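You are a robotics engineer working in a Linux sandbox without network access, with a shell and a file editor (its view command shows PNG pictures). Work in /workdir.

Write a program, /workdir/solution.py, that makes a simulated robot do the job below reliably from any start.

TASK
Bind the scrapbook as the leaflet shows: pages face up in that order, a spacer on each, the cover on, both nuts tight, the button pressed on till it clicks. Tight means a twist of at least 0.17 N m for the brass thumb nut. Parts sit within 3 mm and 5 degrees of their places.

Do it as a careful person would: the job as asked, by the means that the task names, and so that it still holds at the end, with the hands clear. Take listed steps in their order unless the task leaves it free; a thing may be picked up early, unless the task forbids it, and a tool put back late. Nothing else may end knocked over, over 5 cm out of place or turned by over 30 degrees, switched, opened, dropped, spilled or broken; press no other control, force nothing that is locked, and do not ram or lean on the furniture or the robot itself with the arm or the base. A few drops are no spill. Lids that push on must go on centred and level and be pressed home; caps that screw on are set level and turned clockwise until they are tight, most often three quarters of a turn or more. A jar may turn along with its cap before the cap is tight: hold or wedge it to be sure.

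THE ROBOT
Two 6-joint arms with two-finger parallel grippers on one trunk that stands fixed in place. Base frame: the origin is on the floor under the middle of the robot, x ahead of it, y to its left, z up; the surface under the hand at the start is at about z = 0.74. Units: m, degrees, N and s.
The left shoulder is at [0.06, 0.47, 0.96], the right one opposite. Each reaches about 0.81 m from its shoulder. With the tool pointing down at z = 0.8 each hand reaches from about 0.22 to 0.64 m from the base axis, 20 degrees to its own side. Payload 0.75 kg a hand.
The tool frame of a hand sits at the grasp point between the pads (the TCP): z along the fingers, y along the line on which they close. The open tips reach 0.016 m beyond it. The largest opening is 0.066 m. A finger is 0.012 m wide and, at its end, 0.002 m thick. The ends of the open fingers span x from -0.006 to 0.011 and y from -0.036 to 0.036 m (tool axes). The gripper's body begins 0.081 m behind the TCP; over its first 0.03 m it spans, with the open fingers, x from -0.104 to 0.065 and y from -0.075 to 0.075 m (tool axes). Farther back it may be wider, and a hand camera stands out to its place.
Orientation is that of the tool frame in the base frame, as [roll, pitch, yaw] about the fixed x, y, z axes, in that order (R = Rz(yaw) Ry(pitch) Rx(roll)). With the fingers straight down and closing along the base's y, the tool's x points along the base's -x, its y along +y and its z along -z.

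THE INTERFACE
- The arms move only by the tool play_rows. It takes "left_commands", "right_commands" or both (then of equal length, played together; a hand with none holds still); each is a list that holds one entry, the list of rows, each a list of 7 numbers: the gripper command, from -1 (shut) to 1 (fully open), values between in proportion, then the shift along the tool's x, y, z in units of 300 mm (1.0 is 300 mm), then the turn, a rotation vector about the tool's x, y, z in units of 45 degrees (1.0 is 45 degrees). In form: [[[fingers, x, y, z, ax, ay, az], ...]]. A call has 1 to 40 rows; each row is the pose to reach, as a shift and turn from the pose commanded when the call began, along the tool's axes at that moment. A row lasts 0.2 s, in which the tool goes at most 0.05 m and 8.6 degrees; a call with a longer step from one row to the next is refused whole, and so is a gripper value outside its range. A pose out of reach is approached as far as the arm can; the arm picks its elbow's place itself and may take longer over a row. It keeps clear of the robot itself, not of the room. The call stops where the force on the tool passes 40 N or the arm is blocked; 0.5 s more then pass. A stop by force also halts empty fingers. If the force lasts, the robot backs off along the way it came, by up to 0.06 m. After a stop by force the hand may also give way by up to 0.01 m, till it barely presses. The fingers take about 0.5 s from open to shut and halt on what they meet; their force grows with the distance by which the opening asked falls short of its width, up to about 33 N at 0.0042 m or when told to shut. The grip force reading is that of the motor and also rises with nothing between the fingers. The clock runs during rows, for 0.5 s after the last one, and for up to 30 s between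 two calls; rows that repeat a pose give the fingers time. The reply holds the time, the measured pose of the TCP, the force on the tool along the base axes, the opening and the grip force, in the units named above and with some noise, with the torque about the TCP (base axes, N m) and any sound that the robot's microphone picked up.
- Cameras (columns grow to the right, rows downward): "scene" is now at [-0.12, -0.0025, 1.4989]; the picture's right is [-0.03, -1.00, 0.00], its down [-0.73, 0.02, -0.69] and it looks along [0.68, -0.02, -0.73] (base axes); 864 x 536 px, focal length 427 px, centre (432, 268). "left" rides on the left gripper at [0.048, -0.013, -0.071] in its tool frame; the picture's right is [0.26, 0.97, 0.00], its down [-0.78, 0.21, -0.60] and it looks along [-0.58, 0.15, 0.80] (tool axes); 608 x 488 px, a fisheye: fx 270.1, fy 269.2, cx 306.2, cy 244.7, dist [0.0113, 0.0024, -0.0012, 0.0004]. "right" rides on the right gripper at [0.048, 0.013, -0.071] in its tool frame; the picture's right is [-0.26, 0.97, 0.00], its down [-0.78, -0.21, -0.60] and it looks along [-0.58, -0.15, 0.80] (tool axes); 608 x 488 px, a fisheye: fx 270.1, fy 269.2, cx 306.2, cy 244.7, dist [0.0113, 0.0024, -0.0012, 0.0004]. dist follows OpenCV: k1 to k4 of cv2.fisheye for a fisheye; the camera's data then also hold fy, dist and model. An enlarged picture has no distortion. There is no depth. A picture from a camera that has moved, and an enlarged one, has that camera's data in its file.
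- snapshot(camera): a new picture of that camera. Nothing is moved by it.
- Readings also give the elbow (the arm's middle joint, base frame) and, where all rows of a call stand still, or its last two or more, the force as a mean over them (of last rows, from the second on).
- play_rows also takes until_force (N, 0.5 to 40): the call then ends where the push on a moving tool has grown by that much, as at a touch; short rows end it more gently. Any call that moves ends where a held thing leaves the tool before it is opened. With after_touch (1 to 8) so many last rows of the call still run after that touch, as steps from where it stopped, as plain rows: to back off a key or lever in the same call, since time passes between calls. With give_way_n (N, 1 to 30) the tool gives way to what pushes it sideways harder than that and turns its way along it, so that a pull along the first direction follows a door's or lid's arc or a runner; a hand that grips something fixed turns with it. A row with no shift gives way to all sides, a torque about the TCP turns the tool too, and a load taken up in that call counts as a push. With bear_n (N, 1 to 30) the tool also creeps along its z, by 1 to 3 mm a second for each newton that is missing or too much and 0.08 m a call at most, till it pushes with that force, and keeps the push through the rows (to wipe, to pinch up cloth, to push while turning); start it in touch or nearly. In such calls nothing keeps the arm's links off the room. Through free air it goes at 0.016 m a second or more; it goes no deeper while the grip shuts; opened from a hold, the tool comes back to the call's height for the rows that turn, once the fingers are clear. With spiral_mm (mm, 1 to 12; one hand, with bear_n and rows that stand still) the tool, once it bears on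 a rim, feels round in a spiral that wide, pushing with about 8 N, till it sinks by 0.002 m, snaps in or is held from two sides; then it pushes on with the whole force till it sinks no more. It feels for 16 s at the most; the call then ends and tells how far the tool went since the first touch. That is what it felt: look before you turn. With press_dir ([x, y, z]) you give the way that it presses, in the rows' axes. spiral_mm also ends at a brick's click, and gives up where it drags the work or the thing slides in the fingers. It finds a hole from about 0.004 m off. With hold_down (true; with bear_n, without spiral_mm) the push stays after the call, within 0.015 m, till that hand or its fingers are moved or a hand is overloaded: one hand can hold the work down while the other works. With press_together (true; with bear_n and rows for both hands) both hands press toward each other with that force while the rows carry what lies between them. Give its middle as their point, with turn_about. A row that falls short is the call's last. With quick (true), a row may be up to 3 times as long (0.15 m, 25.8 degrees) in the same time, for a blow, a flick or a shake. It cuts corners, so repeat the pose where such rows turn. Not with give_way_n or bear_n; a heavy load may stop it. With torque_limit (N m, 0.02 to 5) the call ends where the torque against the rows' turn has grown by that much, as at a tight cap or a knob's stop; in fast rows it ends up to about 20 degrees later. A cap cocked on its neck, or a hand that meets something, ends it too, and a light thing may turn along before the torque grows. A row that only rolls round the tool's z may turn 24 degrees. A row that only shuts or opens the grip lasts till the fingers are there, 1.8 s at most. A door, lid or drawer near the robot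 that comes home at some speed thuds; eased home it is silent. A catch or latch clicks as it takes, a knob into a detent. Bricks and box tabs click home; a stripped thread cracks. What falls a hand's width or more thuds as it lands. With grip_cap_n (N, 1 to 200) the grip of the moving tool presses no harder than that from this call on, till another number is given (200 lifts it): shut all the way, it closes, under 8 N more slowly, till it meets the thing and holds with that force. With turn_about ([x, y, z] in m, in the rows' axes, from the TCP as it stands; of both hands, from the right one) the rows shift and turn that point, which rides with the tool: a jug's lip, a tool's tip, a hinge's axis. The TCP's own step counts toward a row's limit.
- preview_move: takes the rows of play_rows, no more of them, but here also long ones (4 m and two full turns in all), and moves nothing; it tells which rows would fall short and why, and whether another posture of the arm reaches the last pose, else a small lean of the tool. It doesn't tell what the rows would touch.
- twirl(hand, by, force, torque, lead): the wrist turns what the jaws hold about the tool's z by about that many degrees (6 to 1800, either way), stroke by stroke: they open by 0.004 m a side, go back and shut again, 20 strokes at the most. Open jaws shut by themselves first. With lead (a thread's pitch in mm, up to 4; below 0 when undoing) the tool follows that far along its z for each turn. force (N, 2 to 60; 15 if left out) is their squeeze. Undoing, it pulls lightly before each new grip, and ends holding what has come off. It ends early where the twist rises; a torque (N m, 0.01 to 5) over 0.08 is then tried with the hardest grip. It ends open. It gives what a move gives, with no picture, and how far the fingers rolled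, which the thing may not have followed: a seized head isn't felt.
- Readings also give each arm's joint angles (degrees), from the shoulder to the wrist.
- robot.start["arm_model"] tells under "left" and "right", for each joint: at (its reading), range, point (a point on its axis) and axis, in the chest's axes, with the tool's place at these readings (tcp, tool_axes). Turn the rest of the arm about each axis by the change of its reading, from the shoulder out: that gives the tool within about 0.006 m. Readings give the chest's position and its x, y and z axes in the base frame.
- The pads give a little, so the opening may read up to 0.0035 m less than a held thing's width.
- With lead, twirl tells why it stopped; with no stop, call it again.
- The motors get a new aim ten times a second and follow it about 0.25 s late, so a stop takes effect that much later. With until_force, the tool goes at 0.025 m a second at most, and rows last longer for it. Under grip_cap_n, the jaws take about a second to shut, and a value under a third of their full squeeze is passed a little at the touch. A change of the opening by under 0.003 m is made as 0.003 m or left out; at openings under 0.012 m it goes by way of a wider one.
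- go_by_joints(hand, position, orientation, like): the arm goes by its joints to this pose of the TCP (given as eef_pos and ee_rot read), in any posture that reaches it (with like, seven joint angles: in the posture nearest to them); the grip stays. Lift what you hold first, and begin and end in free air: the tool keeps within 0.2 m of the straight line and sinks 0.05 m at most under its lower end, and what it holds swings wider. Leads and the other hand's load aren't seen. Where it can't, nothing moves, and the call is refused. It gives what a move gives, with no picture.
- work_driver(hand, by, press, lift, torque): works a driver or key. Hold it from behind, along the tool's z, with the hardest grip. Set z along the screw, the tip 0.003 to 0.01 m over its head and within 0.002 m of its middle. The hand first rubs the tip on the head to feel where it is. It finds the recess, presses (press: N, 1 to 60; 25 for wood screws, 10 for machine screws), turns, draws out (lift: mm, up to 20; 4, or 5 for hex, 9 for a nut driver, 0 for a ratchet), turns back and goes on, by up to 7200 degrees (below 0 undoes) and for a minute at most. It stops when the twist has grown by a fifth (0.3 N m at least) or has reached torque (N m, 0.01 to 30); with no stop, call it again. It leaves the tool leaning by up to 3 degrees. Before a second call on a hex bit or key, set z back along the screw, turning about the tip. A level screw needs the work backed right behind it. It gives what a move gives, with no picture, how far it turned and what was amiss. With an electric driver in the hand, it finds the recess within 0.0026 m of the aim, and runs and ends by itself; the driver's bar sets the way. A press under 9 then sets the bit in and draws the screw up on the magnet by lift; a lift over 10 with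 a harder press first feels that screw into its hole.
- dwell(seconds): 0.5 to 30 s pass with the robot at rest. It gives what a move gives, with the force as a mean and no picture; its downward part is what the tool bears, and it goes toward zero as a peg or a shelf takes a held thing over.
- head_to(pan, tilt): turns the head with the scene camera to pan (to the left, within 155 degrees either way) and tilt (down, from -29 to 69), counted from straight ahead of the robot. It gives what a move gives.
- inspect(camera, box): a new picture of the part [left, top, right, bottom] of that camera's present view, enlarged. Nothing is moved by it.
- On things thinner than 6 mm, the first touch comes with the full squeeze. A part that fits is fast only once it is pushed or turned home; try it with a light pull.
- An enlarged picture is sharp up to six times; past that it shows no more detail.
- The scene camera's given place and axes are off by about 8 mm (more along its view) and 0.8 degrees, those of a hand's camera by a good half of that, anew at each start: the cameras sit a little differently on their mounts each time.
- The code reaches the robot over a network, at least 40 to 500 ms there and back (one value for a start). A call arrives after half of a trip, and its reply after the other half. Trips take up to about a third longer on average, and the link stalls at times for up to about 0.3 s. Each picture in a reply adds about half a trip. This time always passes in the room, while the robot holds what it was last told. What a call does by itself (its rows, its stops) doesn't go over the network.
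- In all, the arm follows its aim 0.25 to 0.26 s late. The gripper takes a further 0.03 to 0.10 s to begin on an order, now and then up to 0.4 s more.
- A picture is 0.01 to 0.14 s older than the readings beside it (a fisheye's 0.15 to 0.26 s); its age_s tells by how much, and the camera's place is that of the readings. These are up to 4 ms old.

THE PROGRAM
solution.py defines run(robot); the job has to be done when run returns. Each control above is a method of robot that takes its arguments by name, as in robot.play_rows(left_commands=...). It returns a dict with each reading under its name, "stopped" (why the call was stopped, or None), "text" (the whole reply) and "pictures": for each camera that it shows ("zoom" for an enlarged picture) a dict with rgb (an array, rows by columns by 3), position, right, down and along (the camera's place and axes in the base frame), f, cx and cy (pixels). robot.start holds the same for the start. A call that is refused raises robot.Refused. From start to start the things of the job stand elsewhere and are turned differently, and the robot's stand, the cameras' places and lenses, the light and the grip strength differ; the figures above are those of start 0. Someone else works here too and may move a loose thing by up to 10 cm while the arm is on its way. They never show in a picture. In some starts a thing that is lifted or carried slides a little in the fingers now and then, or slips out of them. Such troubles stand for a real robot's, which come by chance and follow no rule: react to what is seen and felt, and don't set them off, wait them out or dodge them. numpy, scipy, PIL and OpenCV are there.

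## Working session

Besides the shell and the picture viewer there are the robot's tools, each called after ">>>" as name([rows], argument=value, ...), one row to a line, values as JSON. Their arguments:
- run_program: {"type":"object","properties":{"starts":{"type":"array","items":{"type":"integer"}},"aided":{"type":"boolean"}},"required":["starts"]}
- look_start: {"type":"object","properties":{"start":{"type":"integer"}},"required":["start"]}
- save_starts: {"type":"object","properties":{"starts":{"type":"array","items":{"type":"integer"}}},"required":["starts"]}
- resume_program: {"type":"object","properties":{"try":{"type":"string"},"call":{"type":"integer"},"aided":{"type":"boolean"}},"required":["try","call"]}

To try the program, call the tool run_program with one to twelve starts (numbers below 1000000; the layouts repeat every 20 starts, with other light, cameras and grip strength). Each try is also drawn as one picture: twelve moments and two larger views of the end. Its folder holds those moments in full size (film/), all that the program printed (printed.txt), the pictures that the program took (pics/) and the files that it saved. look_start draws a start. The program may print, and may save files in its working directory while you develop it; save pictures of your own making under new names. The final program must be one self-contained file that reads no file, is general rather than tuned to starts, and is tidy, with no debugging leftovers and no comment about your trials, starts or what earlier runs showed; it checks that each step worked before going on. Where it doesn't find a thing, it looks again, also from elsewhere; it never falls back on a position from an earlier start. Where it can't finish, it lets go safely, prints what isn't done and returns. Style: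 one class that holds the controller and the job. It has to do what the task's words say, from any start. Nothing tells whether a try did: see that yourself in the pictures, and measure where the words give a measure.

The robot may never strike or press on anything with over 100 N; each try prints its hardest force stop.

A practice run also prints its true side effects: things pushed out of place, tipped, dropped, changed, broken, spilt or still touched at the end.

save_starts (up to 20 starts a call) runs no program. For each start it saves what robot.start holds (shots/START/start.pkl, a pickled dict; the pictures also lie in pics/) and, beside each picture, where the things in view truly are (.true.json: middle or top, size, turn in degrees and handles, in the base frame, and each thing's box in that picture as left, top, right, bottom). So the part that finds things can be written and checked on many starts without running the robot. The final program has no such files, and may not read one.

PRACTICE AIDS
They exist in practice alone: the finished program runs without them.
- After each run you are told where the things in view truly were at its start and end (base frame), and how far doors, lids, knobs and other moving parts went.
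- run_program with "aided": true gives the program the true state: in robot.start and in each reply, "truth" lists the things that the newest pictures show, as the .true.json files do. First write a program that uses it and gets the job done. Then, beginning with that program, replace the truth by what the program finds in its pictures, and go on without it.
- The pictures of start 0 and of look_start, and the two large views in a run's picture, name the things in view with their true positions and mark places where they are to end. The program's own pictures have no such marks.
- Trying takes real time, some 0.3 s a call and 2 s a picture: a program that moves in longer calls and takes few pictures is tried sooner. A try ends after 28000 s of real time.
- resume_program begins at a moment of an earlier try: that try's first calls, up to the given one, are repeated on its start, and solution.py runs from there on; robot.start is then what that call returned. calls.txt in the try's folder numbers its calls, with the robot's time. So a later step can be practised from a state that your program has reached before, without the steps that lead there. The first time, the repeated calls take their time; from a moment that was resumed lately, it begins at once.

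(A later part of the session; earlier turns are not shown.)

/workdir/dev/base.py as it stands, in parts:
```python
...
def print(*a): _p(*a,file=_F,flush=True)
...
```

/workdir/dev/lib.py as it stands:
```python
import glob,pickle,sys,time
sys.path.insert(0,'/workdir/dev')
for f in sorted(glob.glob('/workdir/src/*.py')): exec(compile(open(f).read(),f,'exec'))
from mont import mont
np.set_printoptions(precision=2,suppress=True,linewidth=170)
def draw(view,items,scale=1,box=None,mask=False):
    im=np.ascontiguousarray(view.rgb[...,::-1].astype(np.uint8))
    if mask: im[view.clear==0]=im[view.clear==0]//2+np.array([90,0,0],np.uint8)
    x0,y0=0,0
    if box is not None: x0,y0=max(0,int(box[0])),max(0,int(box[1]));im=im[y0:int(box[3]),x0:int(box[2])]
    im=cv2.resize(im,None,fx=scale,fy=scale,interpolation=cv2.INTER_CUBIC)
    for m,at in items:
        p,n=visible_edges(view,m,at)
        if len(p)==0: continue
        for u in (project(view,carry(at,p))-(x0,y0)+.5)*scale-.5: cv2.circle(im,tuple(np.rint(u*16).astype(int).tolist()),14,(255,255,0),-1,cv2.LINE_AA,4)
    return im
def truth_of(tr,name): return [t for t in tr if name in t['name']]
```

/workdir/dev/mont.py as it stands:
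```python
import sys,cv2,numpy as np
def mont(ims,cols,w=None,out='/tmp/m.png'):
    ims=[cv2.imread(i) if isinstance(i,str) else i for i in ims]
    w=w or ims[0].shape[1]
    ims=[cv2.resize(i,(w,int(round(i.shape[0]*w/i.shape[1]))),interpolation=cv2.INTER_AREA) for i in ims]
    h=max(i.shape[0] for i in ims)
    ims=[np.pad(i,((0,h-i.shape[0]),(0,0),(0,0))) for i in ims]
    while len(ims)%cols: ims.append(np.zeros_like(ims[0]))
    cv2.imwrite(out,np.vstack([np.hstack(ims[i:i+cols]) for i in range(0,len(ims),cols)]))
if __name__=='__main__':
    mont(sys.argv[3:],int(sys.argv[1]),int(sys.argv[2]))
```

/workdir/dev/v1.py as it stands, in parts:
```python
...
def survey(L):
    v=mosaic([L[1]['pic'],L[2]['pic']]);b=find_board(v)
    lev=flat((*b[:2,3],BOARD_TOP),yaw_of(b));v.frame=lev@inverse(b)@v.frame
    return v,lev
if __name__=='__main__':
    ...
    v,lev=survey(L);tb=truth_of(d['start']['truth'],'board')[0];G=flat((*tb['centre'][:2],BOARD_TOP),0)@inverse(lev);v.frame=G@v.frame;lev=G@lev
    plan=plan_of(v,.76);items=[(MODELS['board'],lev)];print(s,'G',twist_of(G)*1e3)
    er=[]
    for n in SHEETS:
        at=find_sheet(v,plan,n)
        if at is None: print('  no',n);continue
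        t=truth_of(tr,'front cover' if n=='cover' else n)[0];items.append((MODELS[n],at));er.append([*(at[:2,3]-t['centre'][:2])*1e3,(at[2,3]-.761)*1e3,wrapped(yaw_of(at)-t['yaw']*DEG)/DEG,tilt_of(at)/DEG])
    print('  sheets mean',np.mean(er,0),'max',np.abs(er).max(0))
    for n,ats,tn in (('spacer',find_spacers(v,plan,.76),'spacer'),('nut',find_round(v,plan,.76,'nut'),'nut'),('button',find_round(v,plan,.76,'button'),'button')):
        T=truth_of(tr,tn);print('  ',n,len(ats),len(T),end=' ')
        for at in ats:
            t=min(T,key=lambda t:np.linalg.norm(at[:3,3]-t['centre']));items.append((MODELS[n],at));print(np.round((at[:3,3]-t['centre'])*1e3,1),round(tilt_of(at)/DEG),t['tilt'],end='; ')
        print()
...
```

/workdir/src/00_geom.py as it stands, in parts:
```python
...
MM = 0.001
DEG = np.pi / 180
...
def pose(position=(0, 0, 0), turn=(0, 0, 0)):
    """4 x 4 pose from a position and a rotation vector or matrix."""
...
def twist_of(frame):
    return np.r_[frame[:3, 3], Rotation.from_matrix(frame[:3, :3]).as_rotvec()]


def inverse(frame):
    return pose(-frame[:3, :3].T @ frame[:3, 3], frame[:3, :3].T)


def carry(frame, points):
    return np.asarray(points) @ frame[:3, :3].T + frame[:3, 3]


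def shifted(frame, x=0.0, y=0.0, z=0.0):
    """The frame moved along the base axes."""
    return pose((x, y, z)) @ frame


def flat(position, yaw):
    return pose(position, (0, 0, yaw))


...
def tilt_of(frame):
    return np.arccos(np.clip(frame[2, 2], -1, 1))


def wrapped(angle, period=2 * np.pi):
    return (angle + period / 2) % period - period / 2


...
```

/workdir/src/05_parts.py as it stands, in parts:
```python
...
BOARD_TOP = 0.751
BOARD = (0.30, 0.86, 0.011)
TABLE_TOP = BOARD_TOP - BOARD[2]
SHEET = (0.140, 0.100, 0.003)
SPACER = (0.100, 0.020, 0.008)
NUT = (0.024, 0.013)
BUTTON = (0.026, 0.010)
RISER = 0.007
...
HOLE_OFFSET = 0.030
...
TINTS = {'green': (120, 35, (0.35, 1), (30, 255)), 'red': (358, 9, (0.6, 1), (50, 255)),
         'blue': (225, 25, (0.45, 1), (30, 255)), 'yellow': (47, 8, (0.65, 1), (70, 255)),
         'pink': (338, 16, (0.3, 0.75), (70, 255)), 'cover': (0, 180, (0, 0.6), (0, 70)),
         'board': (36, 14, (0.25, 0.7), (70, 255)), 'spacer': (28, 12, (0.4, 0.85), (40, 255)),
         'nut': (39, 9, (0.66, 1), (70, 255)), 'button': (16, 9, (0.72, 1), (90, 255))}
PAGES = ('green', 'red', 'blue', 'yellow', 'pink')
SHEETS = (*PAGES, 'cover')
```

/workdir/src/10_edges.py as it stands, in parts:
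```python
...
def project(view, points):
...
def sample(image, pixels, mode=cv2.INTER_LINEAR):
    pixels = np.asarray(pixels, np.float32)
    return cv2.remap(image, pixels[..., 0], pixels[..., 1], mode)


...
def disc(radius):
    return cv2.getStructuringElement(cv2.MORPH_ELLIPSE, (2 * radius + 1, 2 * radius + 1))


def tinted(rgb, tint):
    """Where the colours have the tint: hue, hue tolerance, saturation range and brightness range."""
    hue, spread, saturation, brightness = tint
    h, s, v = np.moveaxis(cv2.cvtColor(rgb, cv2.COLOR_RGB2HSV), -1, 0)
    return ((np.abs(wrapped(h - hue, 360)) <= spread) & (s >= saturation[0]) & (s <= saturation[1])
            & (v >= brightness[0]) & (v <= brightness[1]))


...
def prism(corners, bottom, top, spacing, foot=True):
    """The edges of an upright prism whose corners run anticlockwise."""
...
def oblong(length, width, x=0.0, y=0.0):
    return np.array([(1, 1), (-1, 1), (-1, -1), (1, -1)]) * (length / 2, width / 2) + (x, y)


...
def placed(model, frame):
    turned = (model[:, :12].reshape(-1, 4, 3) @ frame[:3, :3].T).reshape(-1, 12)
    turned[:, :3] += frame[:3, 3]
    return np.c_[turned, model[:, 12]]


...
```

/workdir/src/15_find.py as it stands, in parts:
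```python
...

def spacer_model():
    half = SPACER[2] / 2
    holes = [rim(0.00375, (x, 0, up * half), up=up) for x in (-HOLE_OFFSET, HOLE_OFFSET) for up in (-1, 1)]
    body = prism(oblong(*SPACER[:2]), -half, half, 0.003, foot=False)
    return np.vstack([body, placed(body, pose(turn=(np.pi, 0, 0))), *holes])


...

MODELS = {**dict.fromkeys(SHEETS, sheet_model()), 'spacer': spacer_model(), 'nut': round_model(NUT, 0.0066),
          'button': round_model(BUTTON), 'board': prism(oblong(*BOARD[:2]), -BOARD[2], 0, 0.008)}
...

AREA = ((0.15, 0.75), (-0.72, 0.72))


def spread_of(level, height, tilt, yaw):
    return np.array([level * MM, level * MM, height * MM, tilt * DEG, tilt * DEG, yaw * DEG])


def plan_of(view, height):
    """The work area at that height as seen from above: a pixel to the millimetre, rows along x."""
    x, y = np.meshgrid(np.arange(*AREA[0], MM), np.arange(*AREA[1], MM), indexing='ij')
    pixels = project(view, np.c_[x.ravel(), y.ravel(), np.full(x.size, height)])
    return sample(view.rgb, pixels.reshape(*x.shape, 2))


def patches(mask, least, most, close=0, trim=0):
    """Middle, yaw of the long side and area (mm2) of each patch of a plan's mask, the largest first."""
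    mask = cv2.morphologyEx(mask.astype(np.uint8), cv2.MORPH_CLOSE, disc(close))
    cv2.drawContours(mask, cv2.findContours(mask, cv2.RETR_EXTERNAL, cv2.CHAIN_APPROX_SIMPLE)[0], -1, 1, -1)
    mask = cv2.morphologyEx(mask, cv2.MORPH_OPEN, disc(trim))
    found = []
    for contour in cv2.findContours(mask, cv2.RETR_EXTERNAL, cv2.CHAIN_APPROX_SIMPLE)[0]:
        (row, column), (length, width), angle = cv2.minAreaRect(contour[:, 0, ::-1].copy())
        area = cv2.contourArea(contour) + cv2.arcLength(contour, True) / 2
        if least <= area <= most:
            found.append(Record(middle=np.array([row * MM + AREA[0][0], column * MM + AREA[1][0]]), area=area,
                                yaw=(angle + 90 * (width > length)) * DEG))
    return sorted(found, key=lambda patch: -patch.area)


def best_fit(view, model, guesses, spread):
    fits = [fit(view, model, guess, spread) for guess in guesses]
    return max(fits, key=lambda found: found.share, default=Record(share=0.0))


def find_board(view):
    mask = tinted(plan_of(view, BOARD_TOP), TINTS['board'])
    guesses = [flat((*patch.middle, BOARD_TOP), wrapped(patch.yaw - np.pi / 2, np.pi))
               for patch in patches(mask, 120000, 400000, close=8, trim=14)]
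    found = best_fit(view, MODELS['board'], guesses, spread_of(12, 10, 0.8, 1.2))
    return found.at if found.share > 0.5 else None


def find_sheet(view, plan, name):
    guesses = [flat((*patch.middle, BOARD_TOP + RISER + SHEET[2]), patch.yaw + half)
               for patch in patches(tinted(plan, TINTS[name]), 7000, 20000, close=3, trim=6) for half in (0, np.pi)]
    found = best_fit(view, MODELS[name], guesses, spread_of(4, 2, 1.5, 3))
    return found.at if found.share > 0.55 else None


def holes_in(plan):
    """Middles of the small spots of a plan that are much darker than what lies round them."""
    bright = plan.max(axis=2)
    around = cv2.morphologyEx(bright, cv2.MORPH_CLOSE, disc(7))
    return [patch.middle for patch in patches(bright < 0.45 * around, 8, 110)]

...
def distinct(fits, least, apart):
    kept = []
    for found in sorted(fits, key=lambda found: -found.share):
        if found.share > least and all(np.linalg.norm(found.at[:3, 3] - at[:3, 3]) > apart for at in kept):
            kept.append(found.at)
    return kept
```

View /tmp/m.png

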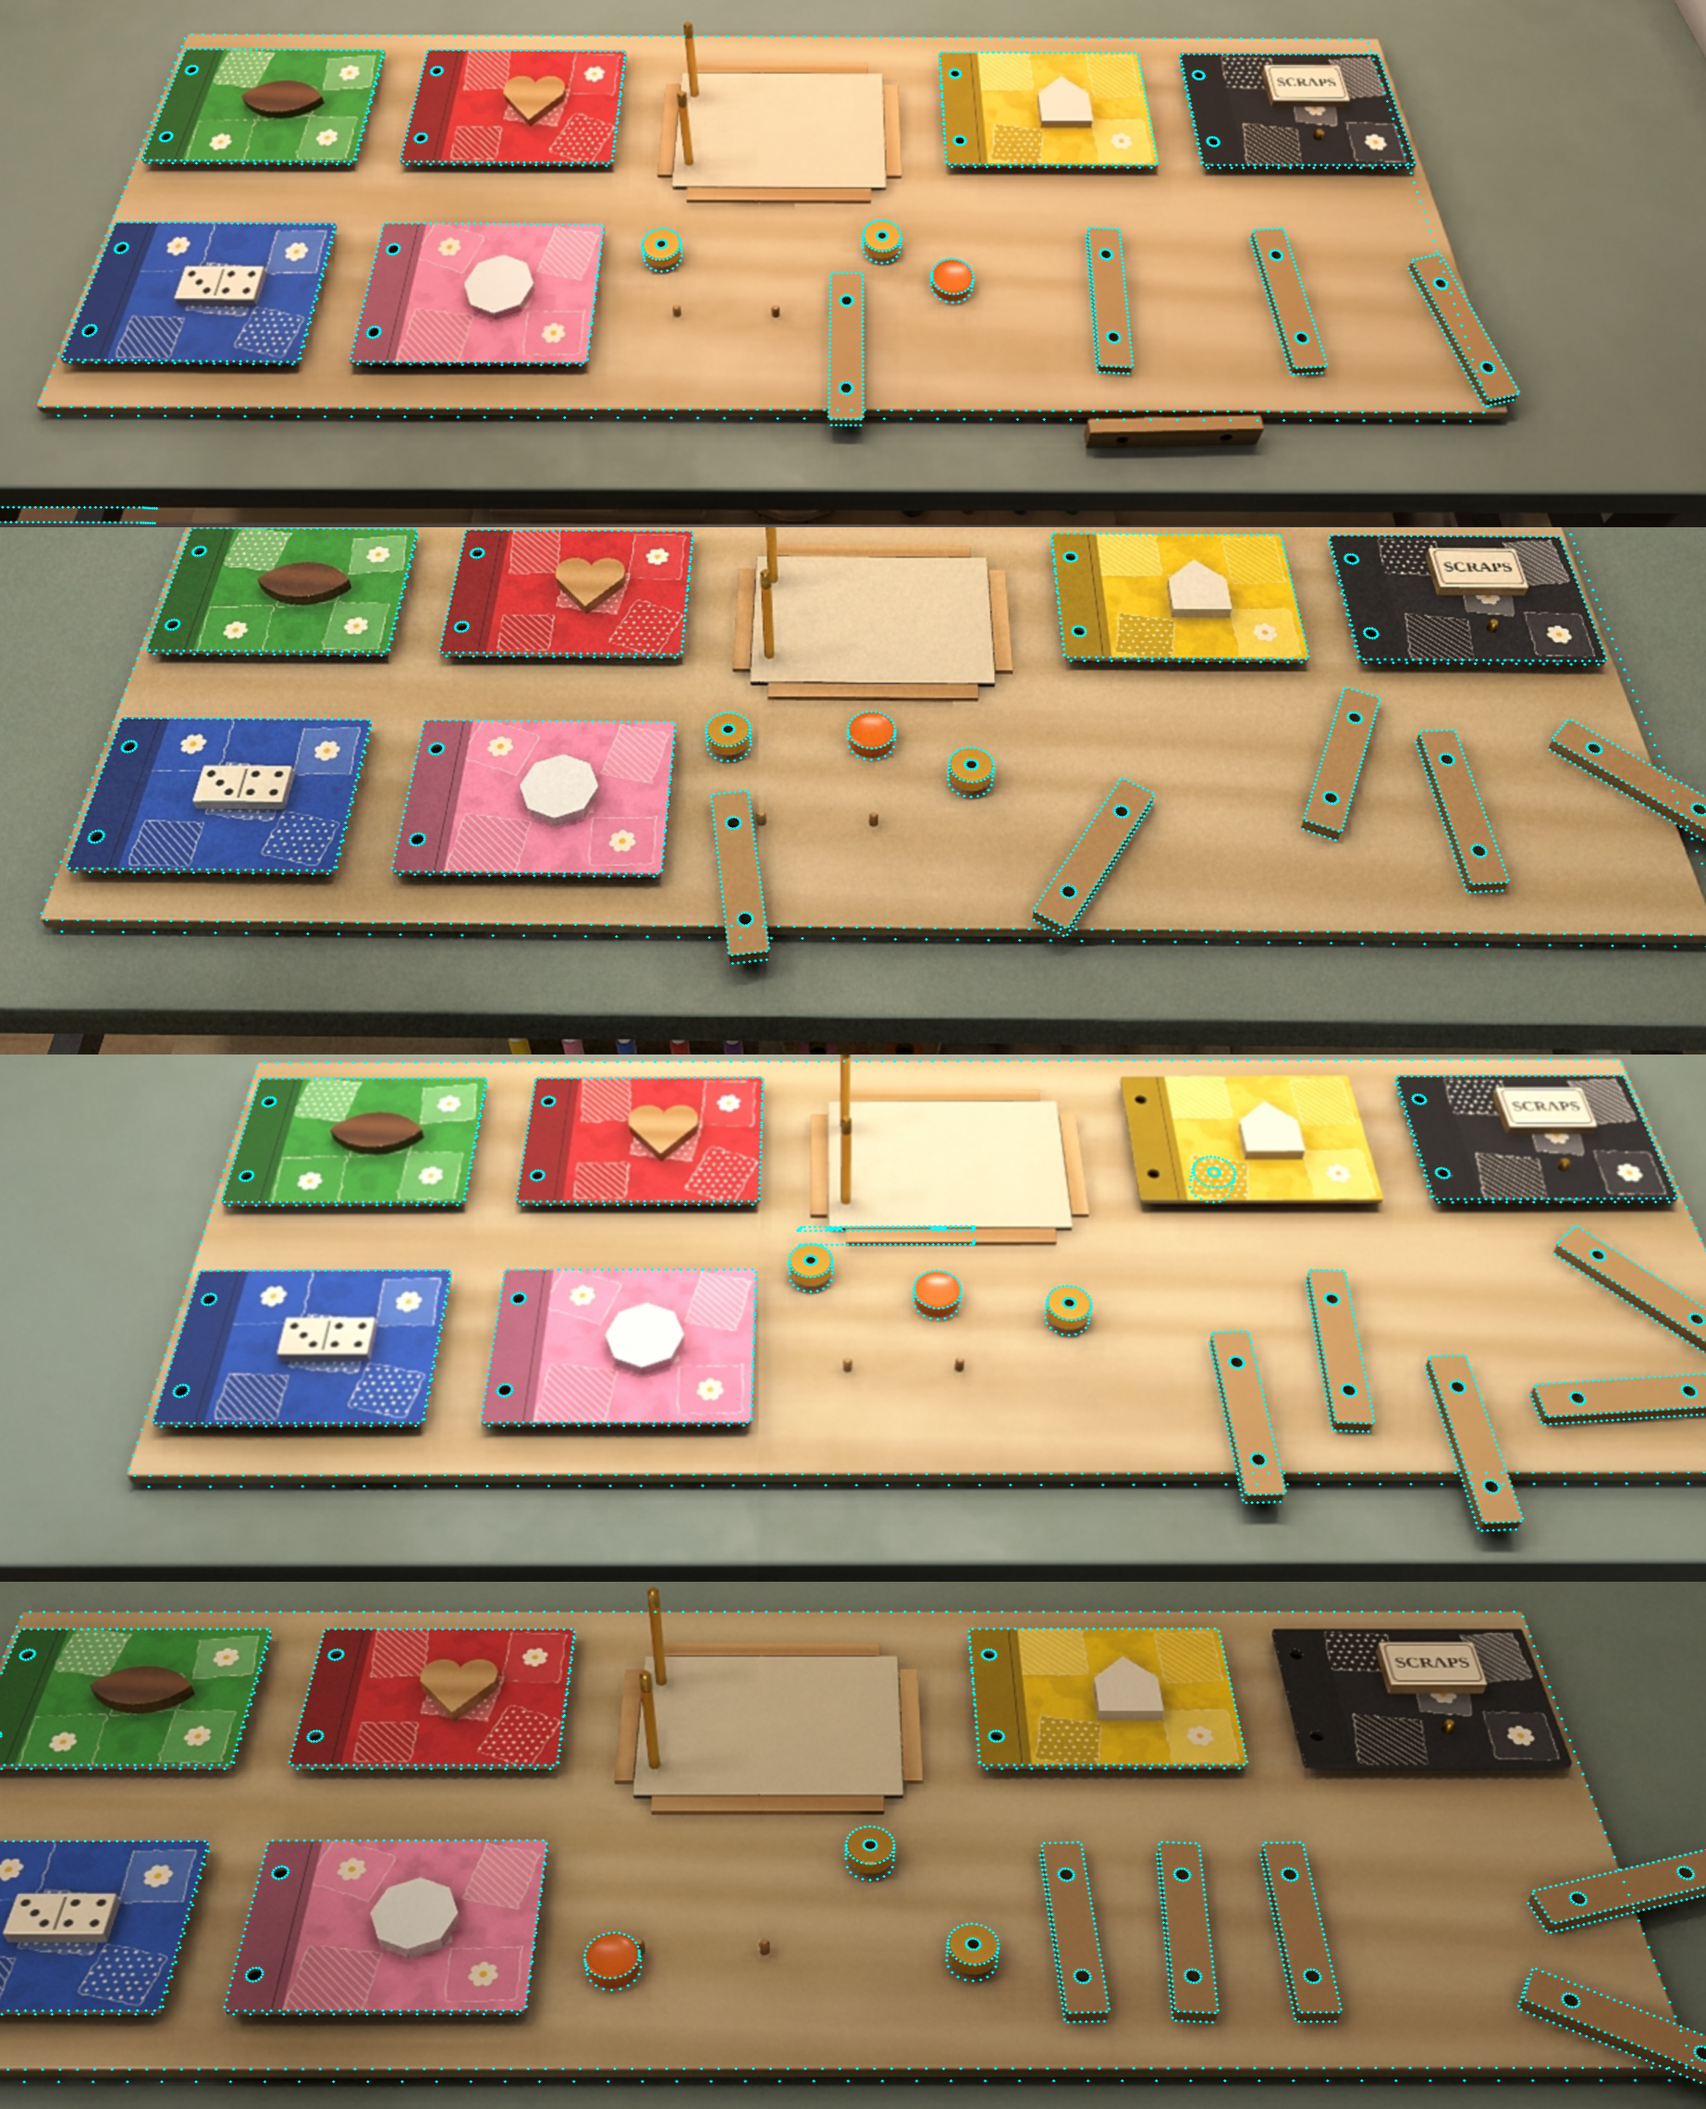

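```bash
cd /workdir && cat > dev/v0.py <<'E'
exec(open('dev/lib.py').read())
d=pickle.load(open('runs/014_start45/log.pkl','rb'));print([t for t in d['start']['truth'] if 'board' in t['name'] or 'posts' in t['name'] or 'button' in t['name'] or 'nut' in t['name']])
L=pickle.load(open('runs/006_start0/log.pkl','rb'))
z=[(i,l) for i,l in enumerate(L) if isinstance(l,dict) and 'pic' in l] 
print(type(L[0]), L[0].keys() if isinstance(L[0],dict) else L[0][:1])
E
python3 dev/v0.py; ls runs/006_start0/pics | head -40 | tr '\n' ' '; ls runs/003_start0/pics | head -40| tr '\n' ' '; ls runs/004_start0/pics | head -40| tr '\n' ' '
```

```text
[{'name': 'brass thumb nut', 'centre': [0.389, 0.024, 0.757], 'size': [0.024, 0.024, 0.013], 'yaw': 95.0, 'tilt': 0, 'foot_top_z': [0.751, 0.764]}, {'name': 'brass thumb nut', 'centre': [0.347, 0.058, 0.757], 'size': [0.024, 0.024, 0.013], 'yaw': 12.0, 'tilt': 0, 'foot_top_z': [0.751, 0.764]}, {'name': 'orange cover button', 'centre': [0.397, 0.088, 0.756], 'size': [0.026, 0.026, 0.01], 'yaw': -83.0, 'tilt': 0, 'foot_top_z': [0.751, 0.761]}, {'name': 'glue book project board', 'centre': [0.435, 0.03, 0.749], 'size': [0.86, 0.3, 0.019], 'yaw': -90.0, 'tilt': 0, 'foot_top_z': [0.74, 0.759]}, {'name': 'back cover with posts', 'centre': [0.495, 0.03, 0.788], 'size': [0.14, 0.1, 0.074], 'yaw': -90.0, 'tilt': 0, 'foot_top_z': [0.751, 0.825]}]
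<class 'dict'> dict_keys(['start'])
000_left.json 000_left.png 000_right.json 000_right.png 000_scene.json 000_scene.png 005_scene.json 005_scene.png 006_zoom.json 006_zoom.png 007_zoom.json 007_zoom.png 008_zoom.json 008_zoom.png 009_zoom.json 009_zoom.png 010_zoom.json 010_zoom.png 011_zoom.json 011_zoom.png 012_zoom.json 012_zoom.png 013_zoom.json 013_zoom.png 016_left.json 016_left.png 017_zoom.json 017_zoom.png 019_left.json 019_left.png 020_zoom.json 020_zoom.png 023_left.json 023_left.png 024_zoom.json 024_zoom.png 026_left.json 026_left.png 027_zoom.json 027_zoom.png 000_left.json 000_left.png 000_right.json 000_right.png 000_scene.json 000_scene.png 003_scene.json 003_scene.png 004_zoom.json 004_zoom.png 005_zoom.json 005_zoom.png 006_zoom.json 006_zoom.png 007_zoom.json 007_zoom.png 008_zoom.json 008_zoom.png 009_zoom.json 009_zoom.png 010_zoom.json 010_zoom.png 011_zoom.json 011_zoom.png 012_zoom.json 012_zoom.png 000_left.json 000_left.png 000_right.json 000_right.png 000_scene.json 000_scene.png 005_left.json 005_left.png 006_zoom.json 006_zoom.png 009_left.json 009_left.png 010_zoom.json 010_zoom.png 012_left.json 012_left.png 013_zoom.json 013_zoom.png 019_zoom.json 019_zoom.png 024_zoom.json 024_zoom.png 030_left.json 030_left.png 033_left.json 033_left.png 
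```

```bash
cd /workdir && rm -f /tmp/m.png && python3 dev/mont.py 3 600 runs/006_start0/pics/0{06,07,08,09,10,11,12,13}_zoom.png
```

```text
(no output)
```

View /tmp/m.png

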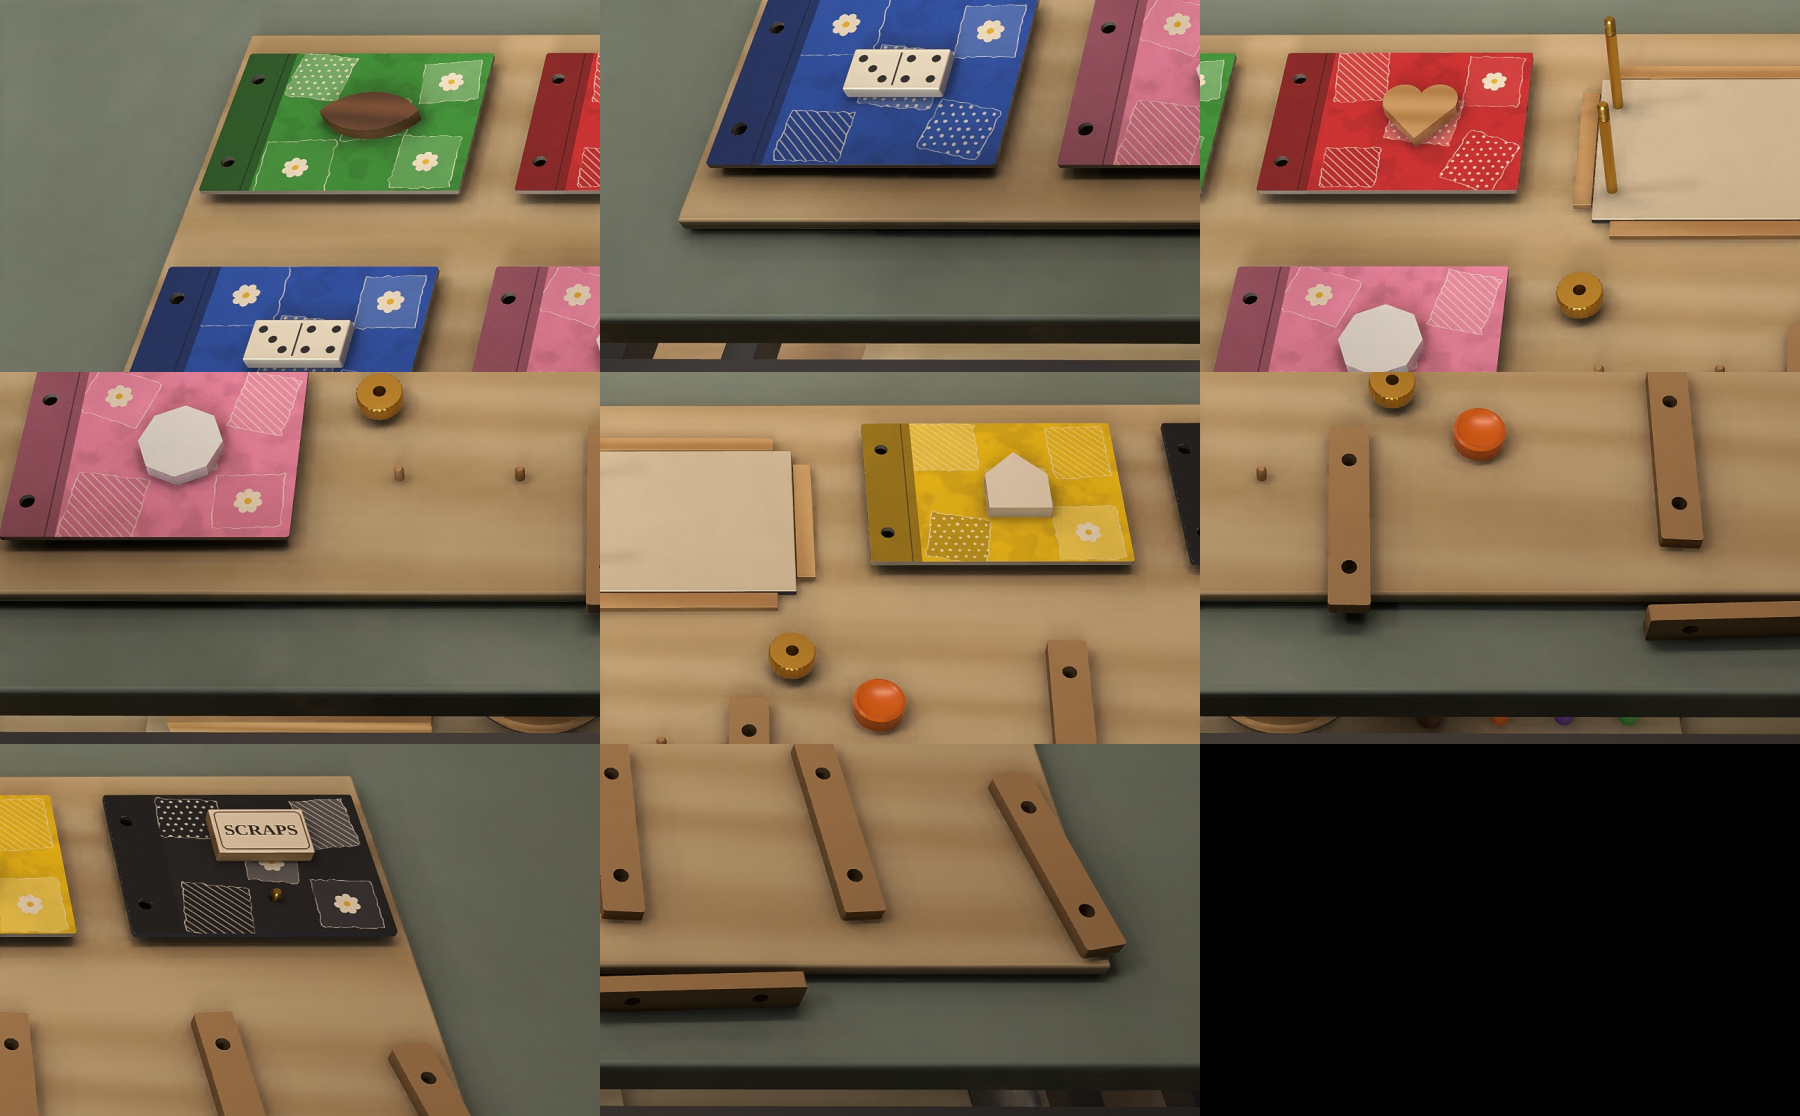

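```bash
cd /workdir && python3 - <<'E'
p='src/15_find.py';s=open(p).read()
old=s[s.index("def patches"):]
new='''def patches(mask, least, most, close=0, trim=0):
    """Middle, yaw of the long side and elongation of each patch of a plan's mask with an area (mm2) in that range."""
    mask = cv2.morphologyEx(mask.astype(np.uint8), cv2.MORPH_CLOSE, disc(close))
    cv2.drawContours(mask, cv2.findContours(mask, cv2.RETR_EXTERNAL, cv2.CHAIN_APPROX_SIMPLE)[0], -1, 1, -1)
    mask = cv2.morphologyEx(mask, cv2.MORPH_OPEN, disc(trim))
    found = []
    for contour in cv2.findContours(mask, cv2.RETR_EXTERNAL, cv2.CHAIN_APPROX_SIMPLE)[0]:
        (row, column), sides, angle = cv2.minAreaRect(contour[:, 0, ::-1].copy())
        if least <= cv2.contourArea(contour) + cv2.arcLength(contour, True) / 2 <= most:
            found.append(Record(middle=np.array([row * MM + AREA[0][0], column * MM + AREA[1][0]]),
                                yaw=(angle + 90 * (sides[1] > sides[0])) * DEG,
                                elongation=(max(sides) + 1) / (min(sides) + 1)))
    return found


def tinted_patches(plan, name, least, most, close, trim):
    """The patches of that tint under the several limits that other light may call for, each once."""
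    hue, spread, saturation, brightness = TINTS[name]
    found = []
    for ease in (1.0, 0.82, 1.15, 0.65):
        tint = hue, spread, (saturation[0] * ease, saturation[1]), (brightness[0], brightness[1] * ease ** 2)
        for patch in patches(tinted(plan, tint if name == 'cover' else (*tint[:3], brightness)), least, most, close, trim):
            if all(np.linalg.norm(patch.middle - other.middle) > 0.003 for other in found):
                found.append(patch)
    return found


def best_fit(view, model, guesses, spread, tries=40):
    fits = [fit(view, model, guess, spread, tries) for guess in guesses]
    return max(fits, key=lambda found: found.share, default=Record(share=0.0))


def distinct(fits, least):
    """The poses of the fits with at least that share; of those at one place only the best."""
    kept = []
    for found in sorted(fits, key=lambda found: -found.share):
        if found.share > least and all(np.linalg.norm(found.at[:3, 3] - at[:3, 3]) > 0.015 for at in kept):
            kept.append(found.at)
    return kept


def find_board(view):
    guesses = [flat((*patch.middle, BOARD_TOP), wrapped(patch.yaw - np.pi / 2, np.pi))
               for patch in tinted_patches(plan_of(view, BOARD_TOP), 'board', 120000, 400000, 8, 14)]
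    found = best_fit(view, MODELS['board'], guesses, spread_of(12, 12, 0.8, 1.2), 100)
    if found.share > 0:
        lifted = [shifted(found.at, z=0) @ pose((0, y, z)) for y in (-0.004, 0, 0.004) for z in (-0.007, 0, 0.007)]
        found = best_fit(view, MODELS['board'], lifted, spread_of(4, 5, 0.5, 0.3))
    return found.at if found.share > 0.55 else None


def find_sheet(view, plan, name):
    guesses = [flat((*patch.middle, BOARD_TOP + RISER + SHEET[2]), patch.yaw + half)
               for patch in tinted_patches(plan, name, 7000, 20000, 3, 6) for half in (0, np.pi)]
    found = best_fit(view, MODELS[name], guesses, spread_of(4, 2, 1.5, 3))
    return found.at if found.share > 0.55 else None


def holes_in(plan):
    """Middles of the small round spots of a plan that are much darker than what lies round them."""
    bright = cv2.GaussianBlur(plan.max(axis=2), (0, 0), 0.8)
    around = cv2.morphologyEx(bright, cv2.MORPH_CLOSE, disc(7))
    found = []
    for darkness in (0.3, 0.45, 0.6):
        for patch in patches(bright < darkness * around, 8, 110):
            if patch.elongation < 2.2 and all(np.linalg.norm(patch.middle - other) > 0.004 for other in found):
                found.append(patch.middle)
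    return found


def tint_share(view, points, name):
    return tinted(sample(view.rgb, project(view, points)[:, None]), TINTS[name]).mean()


def moved_to_height(view, point, height):
    """The point at that height on the line of sight through the given one."""
    eye = view.frame[:3, 3]
    return eye + (point - eye) * (height - eye[2]) / (point[2] - eye[2])


def over(frame, size, point, margin=0.0):
    """Whether the point lies over or under the oblong of that size, widened by the margin."""
    return (np.abs(carry(inverse(frame), point)[..., :2]) < np.array(size[:2]) / 2 + margin).all(axis=-1)


def find_spacers(view, plan, holes, board):
    """The spacers, flat, tilted or on edge, found by their pairs of holes."""
    fits = []
    for index, one in enumerate(holes):
        for other in holes[:index]:
            strip = one + np.linspace(0.15, 0.85, 15)[:, None] * (other - one)
            if abs(np.linalg.norm(one - other) - 2 * HOLE_OFFSET) > 0.006 or tint_share(view, strip, 'spacer') < 0.7:
                continue
            middle, yaw = (one + other) / 2, np.arctan2(*(one - other)[1::-1])
            level = (BOARD_TOP if over(board, BOARD, middle) else TABLE_TOP) + SPACER[2]
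            found = fit(view, MODELS['spacer'], flat(moved_to_height(view, middle, level), yaw) @ pose((0, 0, -0.004)),
                        spread_of(1.5, 0.3, 1, 2))
            for roll in (0, 35, -35, 90, -90):
                face = flat(moved_to_height(view, middle, BOARD_TOP + 0.002), yaw) @ pose(turn=(roll * DEG, 0, 0))
                if found.share < 0.9 and face[:3, 2] @ (view.frame[:3, 3] - face[:3, 3]) > 0.2:
                    tilted = fit(view, MODELS['spacer'], face @ pose((0, 0, -0.004)), spread_of(2, 2, 8, 2))
                    found = tilted if tilted.share > found.share + 0.04 else found
            if fit(view, SPACER_HOLES, found.at, spread_of(0.3, 0.3, 0.1, 0.1)).share > 0.5:
                fits.append(found)
    return distinct(fits, 0.6)


def find_round(view, plan, holes, name):
    """The nuts, which must show a hole, or the button."""
    height = (NUT if name == 'nut' else BUTTON)[1]
    fits = []
    for patch in tinted_patches(plan, name, 300, 1200, 1, 4):
        middle = np.r_[patch.middle, PLAN_HEIGHT]
        if patch.elongation < 1.7 and (name == 'button' or any(np.linalg.norm(middle - hole) < 0.01 for hole in holes)):
            guess = pose(moved_to_height(view, middle, BOARD_TOP + height / 2) + (0, 0, height / 2))
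            fits.append(fit(view, MODELS[name], guess, spread_of(3, 0.5, 1, 0)))
    return distinct(fits, 0.55)


def find_parts(view, board):
    """For each kind of part, the poses of those that lie about."""
    plan = plan_of(view, PLAN_HEIGHT)
    holes = [np.r_[hole, PLAN_HEIGHT] for hole in holes_in(plan)]
    parts = {name: [at for at in [find_sheet(view, plan, name)] if at is not None] for name in SHEETS}
    holes = [hole for hole in holes if not any(over(at, SHEET, hole) for name in SHEETS for at in parts[name])]
    parts['spacer'] = find_spacers(view, plan, holes, board)
    return parts | {name: find_round(view, plan, holes, name) for name in ('nut', 'button')}
'''
s=s.replace(old,new).replace("AREA = ((0.15, 0.75), (-0.72, 0.72))","AREA = ((0.15, 0.75), (-0.72, 0.72))\nPLAN_HEIGHT = 0.76")
s=s.replace('''def spacer_model():
    half = SPACER[2] / 2
    holes = [rim(0.00375, (x, 0, up * half), up=up) for x in (-HOLE_OFFSET, HOLE_OFFSET) for up in (-1, 1)]
    body = prism(oblong(*SPACER[:2]), -half, half, 0.003, foot=False)
    return np.vstack([body, placed(body, pose(turn=(np.pi, 0, 0))), *holes])
''','''def spacer_model():
    body = prism(oblong(*SPACER[:2]), -SPACER[2] / 2, SPACER[2] / 2, 0.003, foot=False)
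    return np.vstack([body, placed(body, pose(turn=(np.pi, 0, 0))), SPACER_HOLES])
''').replace("MODELS = {","SPACER_HOLES = np.vstack([rim(0.00375, (x, 0, up * SPACER[2] / 2), up=up)\n                          for x in (-HOLE_OFFSET, HOLE_OFFSET) for up in (-1, 1)])\nMODELS = {")
s=s.replace("shifted(found.at, z=0) @ pose","found.at @ pose")
open(p,'w').write(s)
p='src/05_parts.py';s=open(p).read()
s=s.replace("'spacer': (28, 12, (0.4, 0.85), (40, 255))","'spacer': (28, 12, (0.35, 0.95), (20, 255))").replace("(0, 70))","(0, 60))")
open(p,'w').write(s)
p='dev/v1.py';s=open(p).read()
s=s.replace("at=find_sheet(v,plan,n)","at=(P[n] or [None])[0]").replace("plan=plan_of(v,.76);","P=find_parts(v,lev);").replace("find_spacers(v,plan,.76)","P['spacer']").replace("find_round(v,plan,.76,'nut')","P['nut']").replace("find_round(v,plan,.76,'button')","P['button']")
s=s.replace("print(np.round((at[:3,3]-t['centre'])*1e3,1),round(tilt_of(at)/DEG),t['tilt'],end='; ')","e=(at[:3,3]-t['centre'])*1e3-(0,0,{'nut':7,'button':5,'spacer':0}[n]);(np.abs(e).max()>1.3 or t['tilt']%180) and print(np.round(e,1),round(tilt_of(at)/DEG),t['tilt'],end='; ')").replace("        print()\n","").replace(";print(s,'G',twist_of(G)*1e3)",";print(s,end=' ')").replace("np.abs(er).max(0))","np.abs(er).max(0),end='')")
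open(p,'w').write(s)
E
rm -f /tmp/m.png; python3 dev/v1.py 40 45 57 55 43 44 47 49 52 58
```

```text
40   sheets mean [-0.    0.64  0.64 -0.17  0.37] max [0.86 1.14 1.72 0.3  0.5 ]   spacer 5 5 [-2.   1.1  3.4] 90 90;    nut 2 2    button 1 1   t 1.5
45   sheets mean [ 0.16  0.47  0.4  -0.09  0.39] max [1.11 1.02 1.98 0.25 0.55]   spacer 5 5 [-0.6  0.3  0.6] 25 36;    nut 2 2    button 1 1   t 1.3
57   sheets mean [-0.08  0.46  0.68 -0.12  0.3 ] max [1.67 1.01 2.51 0.21 0.42]   spacer 5 5 [ 3.7 -0.3 -4.7] 29 19;    nut 2 2    button 1 1   t 1.4
55   no cover
  sheets mean [ 0.28  0.47  0.41 -0.07  0.29] max [0.94 1.03 0.97 0.11 0.47]   spacer 5 5 [-1.2  0.4  1.4] 27 34;    nut 2 2    button 1 1   t 1.3
43   no cover
  sheets mean [-29.93   0.48   0.51  -0.01   0.28] max [150.03   0.85   1.05   0.06   0.37]   spacer 5 5    nut 2 2    button 1 1   t 1.4
44   sheets mean [-0.11  0.35  0.75 -0.05  0.32] max [1.26 0.86 2.15 0.27 0.41]   spacer 6 5 [63.6  8.9 -8.2] 4 0;    nut 2 2    button 1 1   t 1.3
47   sheets mean [ 0.14  0.32  0.49 -0.06  0.37] max [0.88 0.83 1.71 0.29 0.5 ]   spacer 5 5    nut 2 2    button 1 1   t 1.3
49   sheets mean [-0.22  0.32  0.91 -0.08  0.32] max [0.91 0.96 1.8  0.41 0.5 ]   spacer 5 5    nut 2 2    button 1 1   t 1.3
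52   sheets mean [-0.06  0.31  0.81 -0.06  0.31] max [0.95 0.75 2.07 0.27 0.43]   spacer 5 5    nut 2 2    button 1 1   t 1.4
58   sheets mean [ 0.01  0.36  0.73 -0.05  0.34] max [0.91 1.01 2.05 0.25 0.44]   spacer 5 5    nut 2 2    button 1 1   t 1.4
```

```bash
cd /workdir && cat > dev/v0.py <<'E'
exec(open('dev/v1.py').read().split("if __name__")[0])
for s in (40,43,44,45,47,49,52,55,57,58):
    d=pickle.load(open(f'runs/014_start{s}/log.pkl','rb'));L=d['log'];tr=d['start']['truth']
    v,lev=survey(L);tb=truth_of(tr,'board')[0];G=flat((*tb['centre'][:2],BOARD_TOP),0)@inverse(lev);v.frame=G@v.frame
    out=[]
    for n in SHEETS+('table',):
        t=truth_of(tr,'front cover' if n in('cover','table') else n)[0];at=flat((*t['centre'][:2],.761),-np.pi/2)
        if n=='table': at=shifted(at,y=-.15)
        g=np.array([(x,y,0) for x in np.linspace(-.04,.065,12) for y in np.linspace(-.045,.045,10)])
        c=np.median(sample(v.rgb,project(v,carry(at,g))[:,None]),0)[None];h=cv2.cvtColor(c,cv2.COLOR_RGB2HSV)[0,0];out.append('%3d %.2f %3d'%tuple(h))
    print(s,' | '.join(out))
E
python3 dev/v0.py
```

```text
40 103 0.59 160 |   2 0.68 236 | 224 0.58 166 |  46 0.66 252 | 353 0.40 248 |  21 0.23  89 |  50 0.21 135
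43 107 0.60 118 |   2 0.71 172 | 223 0.63 127 |  44 0.76 193 | 351 0.42 190 |  37 0.30  59 |  66 0.18  93
44 107 0.58 156 |   2 0.69 222 | 223 0.62 167 |  45 0.74 247 | 348 0.38 244 |  24 0.25  78 |  70 0.16 123
45 107 0.58 125 |   2 0.68 177 | 223 0.62 133 |  45 0.72 200 | 348 0.41 185 |  39 0.32  70 |  81 0.15 100
47 112 0.58 145 |   2 0.67 189 | 221 0.66 155 |  49 0.74 212 | 346 0.36 213 |  50 0.15  61 | 100 0.15 110
49 109 0.55 184 |   2 0.62 247 | 222 0.61 193 |  54 0.56 254 | 342 0.29 254 |  27 0.15  91 |  73 0.15 148
52 105 0.59 162 |   1 0.69 232 | 223 0.61 172 |  45 0.68 252 | 351 0.40 244 |  28 0.31  88 |  58 0.17 129
55 103 0.58 166 |   1 0.68 236 | 224 0.57 175 |  47 0.62 251 | 352 0.38 244 |  25 0.24  91 |  56 0.19 136
57 107 0.58 152 |   2 0.70 218 | 223 0.61 162 |  45 0.75 243 | 350 0.41 238 |  29 0.24  72 |  65 0.17 121
58 108 0.56 156 |   0 0.67 225 | 223 0.64 168 |  46 0.73 249 | 346 0.40 239 |  24 0.17  77 |  76 0.13 126
```

```bash
cd /workdir && python3 - <<'E'
p='src/15_find.py';s=open(p).read()
old=s[s.index("def find_sheet"):s.index("def holes_in")]
new='''def colour_at(view, points):
    return np.median(sample(view.rgb, project(view, points)[:, None])[:, 0], axis=0)


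def grid(length, width, x=0.0, count=12):
    return np.array([(x + u * length, v * width, 0) for u in np.linspace(-0.5, 0.5, count)
                     for v in np.linspace(-0.5, 0.5, count)])


def balance(view, board):
    """Evens out exposure and colour cast, going by the board's wood."""
    gain = WOOD / colour_at(view, carry(board, grid(0.26, 0.5)))
    view.rgb = np.minimum(view.rgb * gain, 255).astype(np.float32)


def sheet_named(colour):
    """The sheet whose paper is nearest to that colour."""
    def shade(rgb):
        return np.r_[np.array(rgb) / np.max(rgb), 0.5 * np.log(np.max(rgb))]
    return min(SHEETS, key=lambda name: np.linalg.norm(shade(colour) - shade(PAPER[name])))


def find_sheets(view, plan):
    height = BOARD_TOP + RISER + SHEET[2]
    fits = [fit(view, MODELS[name], flat((*patch.middle, height), patch.yaw + half), spread_of(4, 2, 1.5, 3))
            for name in SHEETS for patch in tinted_patches(plan, name, 7000, 20000, 3, 6) for half in (0, np.pi)]
    found = {name: [] for name in SHEETS}
    for at in distinct(fits, 0.55, apart=0.05):
        found[sheet_named(colour_at(view, carry(at, grid(0.105, 0.09, 0.012))))].append(at)
    return found


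'''
s=s.replace(old,new)
s=s.replace("def distinct(fits, least):","def distinct(fits, least, apart=0.015):").replace("at[:3, 3]) > 0.015 for at in kept","at[:3, 3]) > apart for at in kept")
old=s[s.index("def find_parts"):]
new='''def find_parts(view, board):
    """For each kind of part, the poses of those that lie about."""
    plan = plan_of(view, PLAN_HEIGHT)
    parts = find_sheets(view, plan)
    holes = [np.r_[hole, PLAN_HEIGHT] for hole in holes_in(plan)]
    holes = [hole for hole in holes if not any(over(at, SHEET, hole) for name in SHEETS for at in parts[name])]
    parts |= {name: find_round(view, plan, holes, name) for name in ('nut', 'button')}
    holes = [hole for hole in holes if not any(over(at, (NUT[0], NUT[0]), hole) for at in parts['nut'])]
    return parts | {'spacer': find_spacers(view, plan, holes, board)}
'''
s=s.replace(old,new)
open(p,'w').write(s)
p='src/05_parts.py';s=open(p).read()
s=s.replace("(0, 60))","(0, 70))").replace("PAGES = (","""WOOD = np.array([185.0, 150.0, 105.0])
PAPER = {'green': (62, 128, 55), 'red': (185, 55, 55), 'blue': (52, 78, 145), 'yellow': (205, 175, 55),
         'pink': (200, 118, 140), 'cover': (62, 56, 52)}
PAGES = (""")
open(p,'w').write(s)
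p='dev/v1.py';s=open(p).read()
s=s.replace("    return v,lev","    balance(v,lev);return v,lev")
open(p,'w').write(s)
E
python3 dev/v0.py; rm -f /tmp/m.png; python3 dev/v1.py 40 45 57 55 43 44 47 49 52 58
```

```text
40 108 0.57 137 |   1 0.65 190 | 223 0.62 148 |  51 0.63 203 | 348 0.35 199 |  24 0.15  71 |  72 0.16 112
43 115 0.57 149 |   0 0.66 198 | 223 0.69 173 |  49 0.72 221 | 338 0.36 218 |  51 0.17  67 | 117 0.11 118
44 108 0.58 139 |   2 0.69 194 | 223 0.63 150 |  47 0.73 216 | 347 0.37 214 |  26 0.23  68 |  77 0.15 110
45 110 0.56 143 |   1 0.66 198 | 224 0.64 159 |  46 0.70 223 | 342 0.40 207 |  40 0.27  78 | 100 0.11 115
47 110 0.58 144 |   1 0.68 198 | 222 0.64 157 |  45 0.75 222 | 346 0.39 223 |  35 0.18  64 |  84 0.14 109
49 107 0.56 138 |   3 0.63 188 | 222 0.59 141 |  52 0.58 193 | 347 0.30 193 |  28 0.19  69 |  65 0.17 111
52 111 0.58 146 |   1 0.65 194 | 222 0.65 159 |  51 0.64 210 | 345 0.35 204 |  36 0.23  73 |  89 0.14 116
55 106 0.58 140 |   1 0.66 190 | 223 0.59 148 |  51 0.59 201 | 350 0.35 196 |  31 0.20  73 |  73 0.17 113
57 110 0.57 141 |   1 0.67 195 | 223 0.64 156 |  47 0.73 217 | 345 0.38 213 |  31 0.18  65 |  83 0.14 112
58 111 0.57 144 |   0 0.66 198 | 222 0.65 155 |  49 0.72 219 | 344 0.37 211 |  35 0.13  68 |  96 0.14 116
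40   sheets mean [ 0.    0.65  0.63 -0.16  0.37] max [0.87 1.14 1.72 0.3  0.5 ]   spacer 5 5 [-2.   1.1  3.4] 90 90;    nut 2 2    button 1 1   t 1.5
45   sheets mean [ 0.16  0.47  0.4  -0.09  0.4 ] max [1.18 1.01 1.99 0.23 0.54]   spacer 5 5 [-0.6  0.3  0.6] 25 36;    nut 2 2    button 1 1   t 1.2
57   sheets mean [-0.04  0.47  0.63 -0.11  0.31] max [1.58 1.05 2.44 0.21 0.42]   spacer 5 5 [ 3.7 -0.3 -4.7] 29 19;    nut 2 2    button 1 1   t 1.4
55   no cover
  sheets mean [ 0.26  0.47  0.42 -0.07  0.29] max [0.93 1.03 0.95 0.11 0.46]   spacer 5 5 [-1.2  0.4  1.4] 27 34;    nut 2 2    button 1 1   t 1.3
43   no cover
  sheets mean [ 0.19  0.48  0.51 -0.01  0.26] max [0.57 0.87 1.05 0.06 0.36]   spacer 5 5    nut 2 2    button 1 1   t 1.2
44   sheets mean [-0.1   0.36  0.75 -0.05  0.32] max [1.26 0.88 2.16 0.26 0.41]   spacer 5 5    nut 2 2    button 1 1   t 1.2
47   sheets mean [ 0.08  0.34  0.56 -0.05  0.36] max [0.94 0.83 1.77 0.29 0.5 ]   spacer 5 5    nut 2 2    button 1 1   t 1.5
49   sheets mean [-0.19  0.31  0.88 -0.08  0.32] max [0.91 0.96 1.8  0.41 0.5 ]   spacer 5 5    nut 2 2    button 1 1   t 1.5
52   sheets mean [-0.05  0.31  0.81 -0.06  0.31] max [0.89 0.75 2.   0.28 0.43]   spacer 5 5    nut 2 2    button 1 1   t 1.3
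58   sheets mean [-0.01  0.37  0.76 -0.06  0.33] max [1.   1.01 2.19 0.25 0.44]   spacer 5 5    nut 2 2    button 1 1   t 1.4
```

```bash
cd /workdir && sed -i "s/^PAPER = .*/PAPER = {'green': (75, 142, 61), 'red': (195, 68, 66), 'blue': (56, 83, 155), 'yellow': (213, 185, 66),/; s/^         'pink': (200, 118, 140), 'cover': (62, 56, 52)}/         'pink': (208, 133, 152), 'cover': (69, 63, 56)}/" src/05_parts.py && cat > dev/v2.py <<'E'
exec(open('dev/v1.py').read().split("if __name__")[0])
o=[]
for s in (43,55):
    d=pickle.load(open(f'runs/014_start{s}/log.pkl','rb'));L=d['log'];v,lev=survey(L);plan=plan_of(v,.76)
    for p in tinted_patches(plan,'cover',7000,20000,3,6):
        print(s,p,[fit(v,MODELS['cover'],flat((*p.middle,.761),p.yaw+h),spread_of(4,2,1.5,3)).share for h in (0,np.pi)])
    m=plan.max(2);sat=cv2.cvtColor(plan,cv2.COLOR_RGB2HSV)[...,1]
    o.append(np.hstack([plan[200:500,200:550,::-1].astype(np.uint8)]+[cv2.cvtColor(((m<t)&(sat<.6))[200:500,200:550].astype(np.uint8)*255,cv2.COLOR_GRAY2BGR) for t in (47,70,92)]))
mont(o,1)
E
rm -f /tmp/m.png; python3 dev/v2.py
```

```text
(no output)
```

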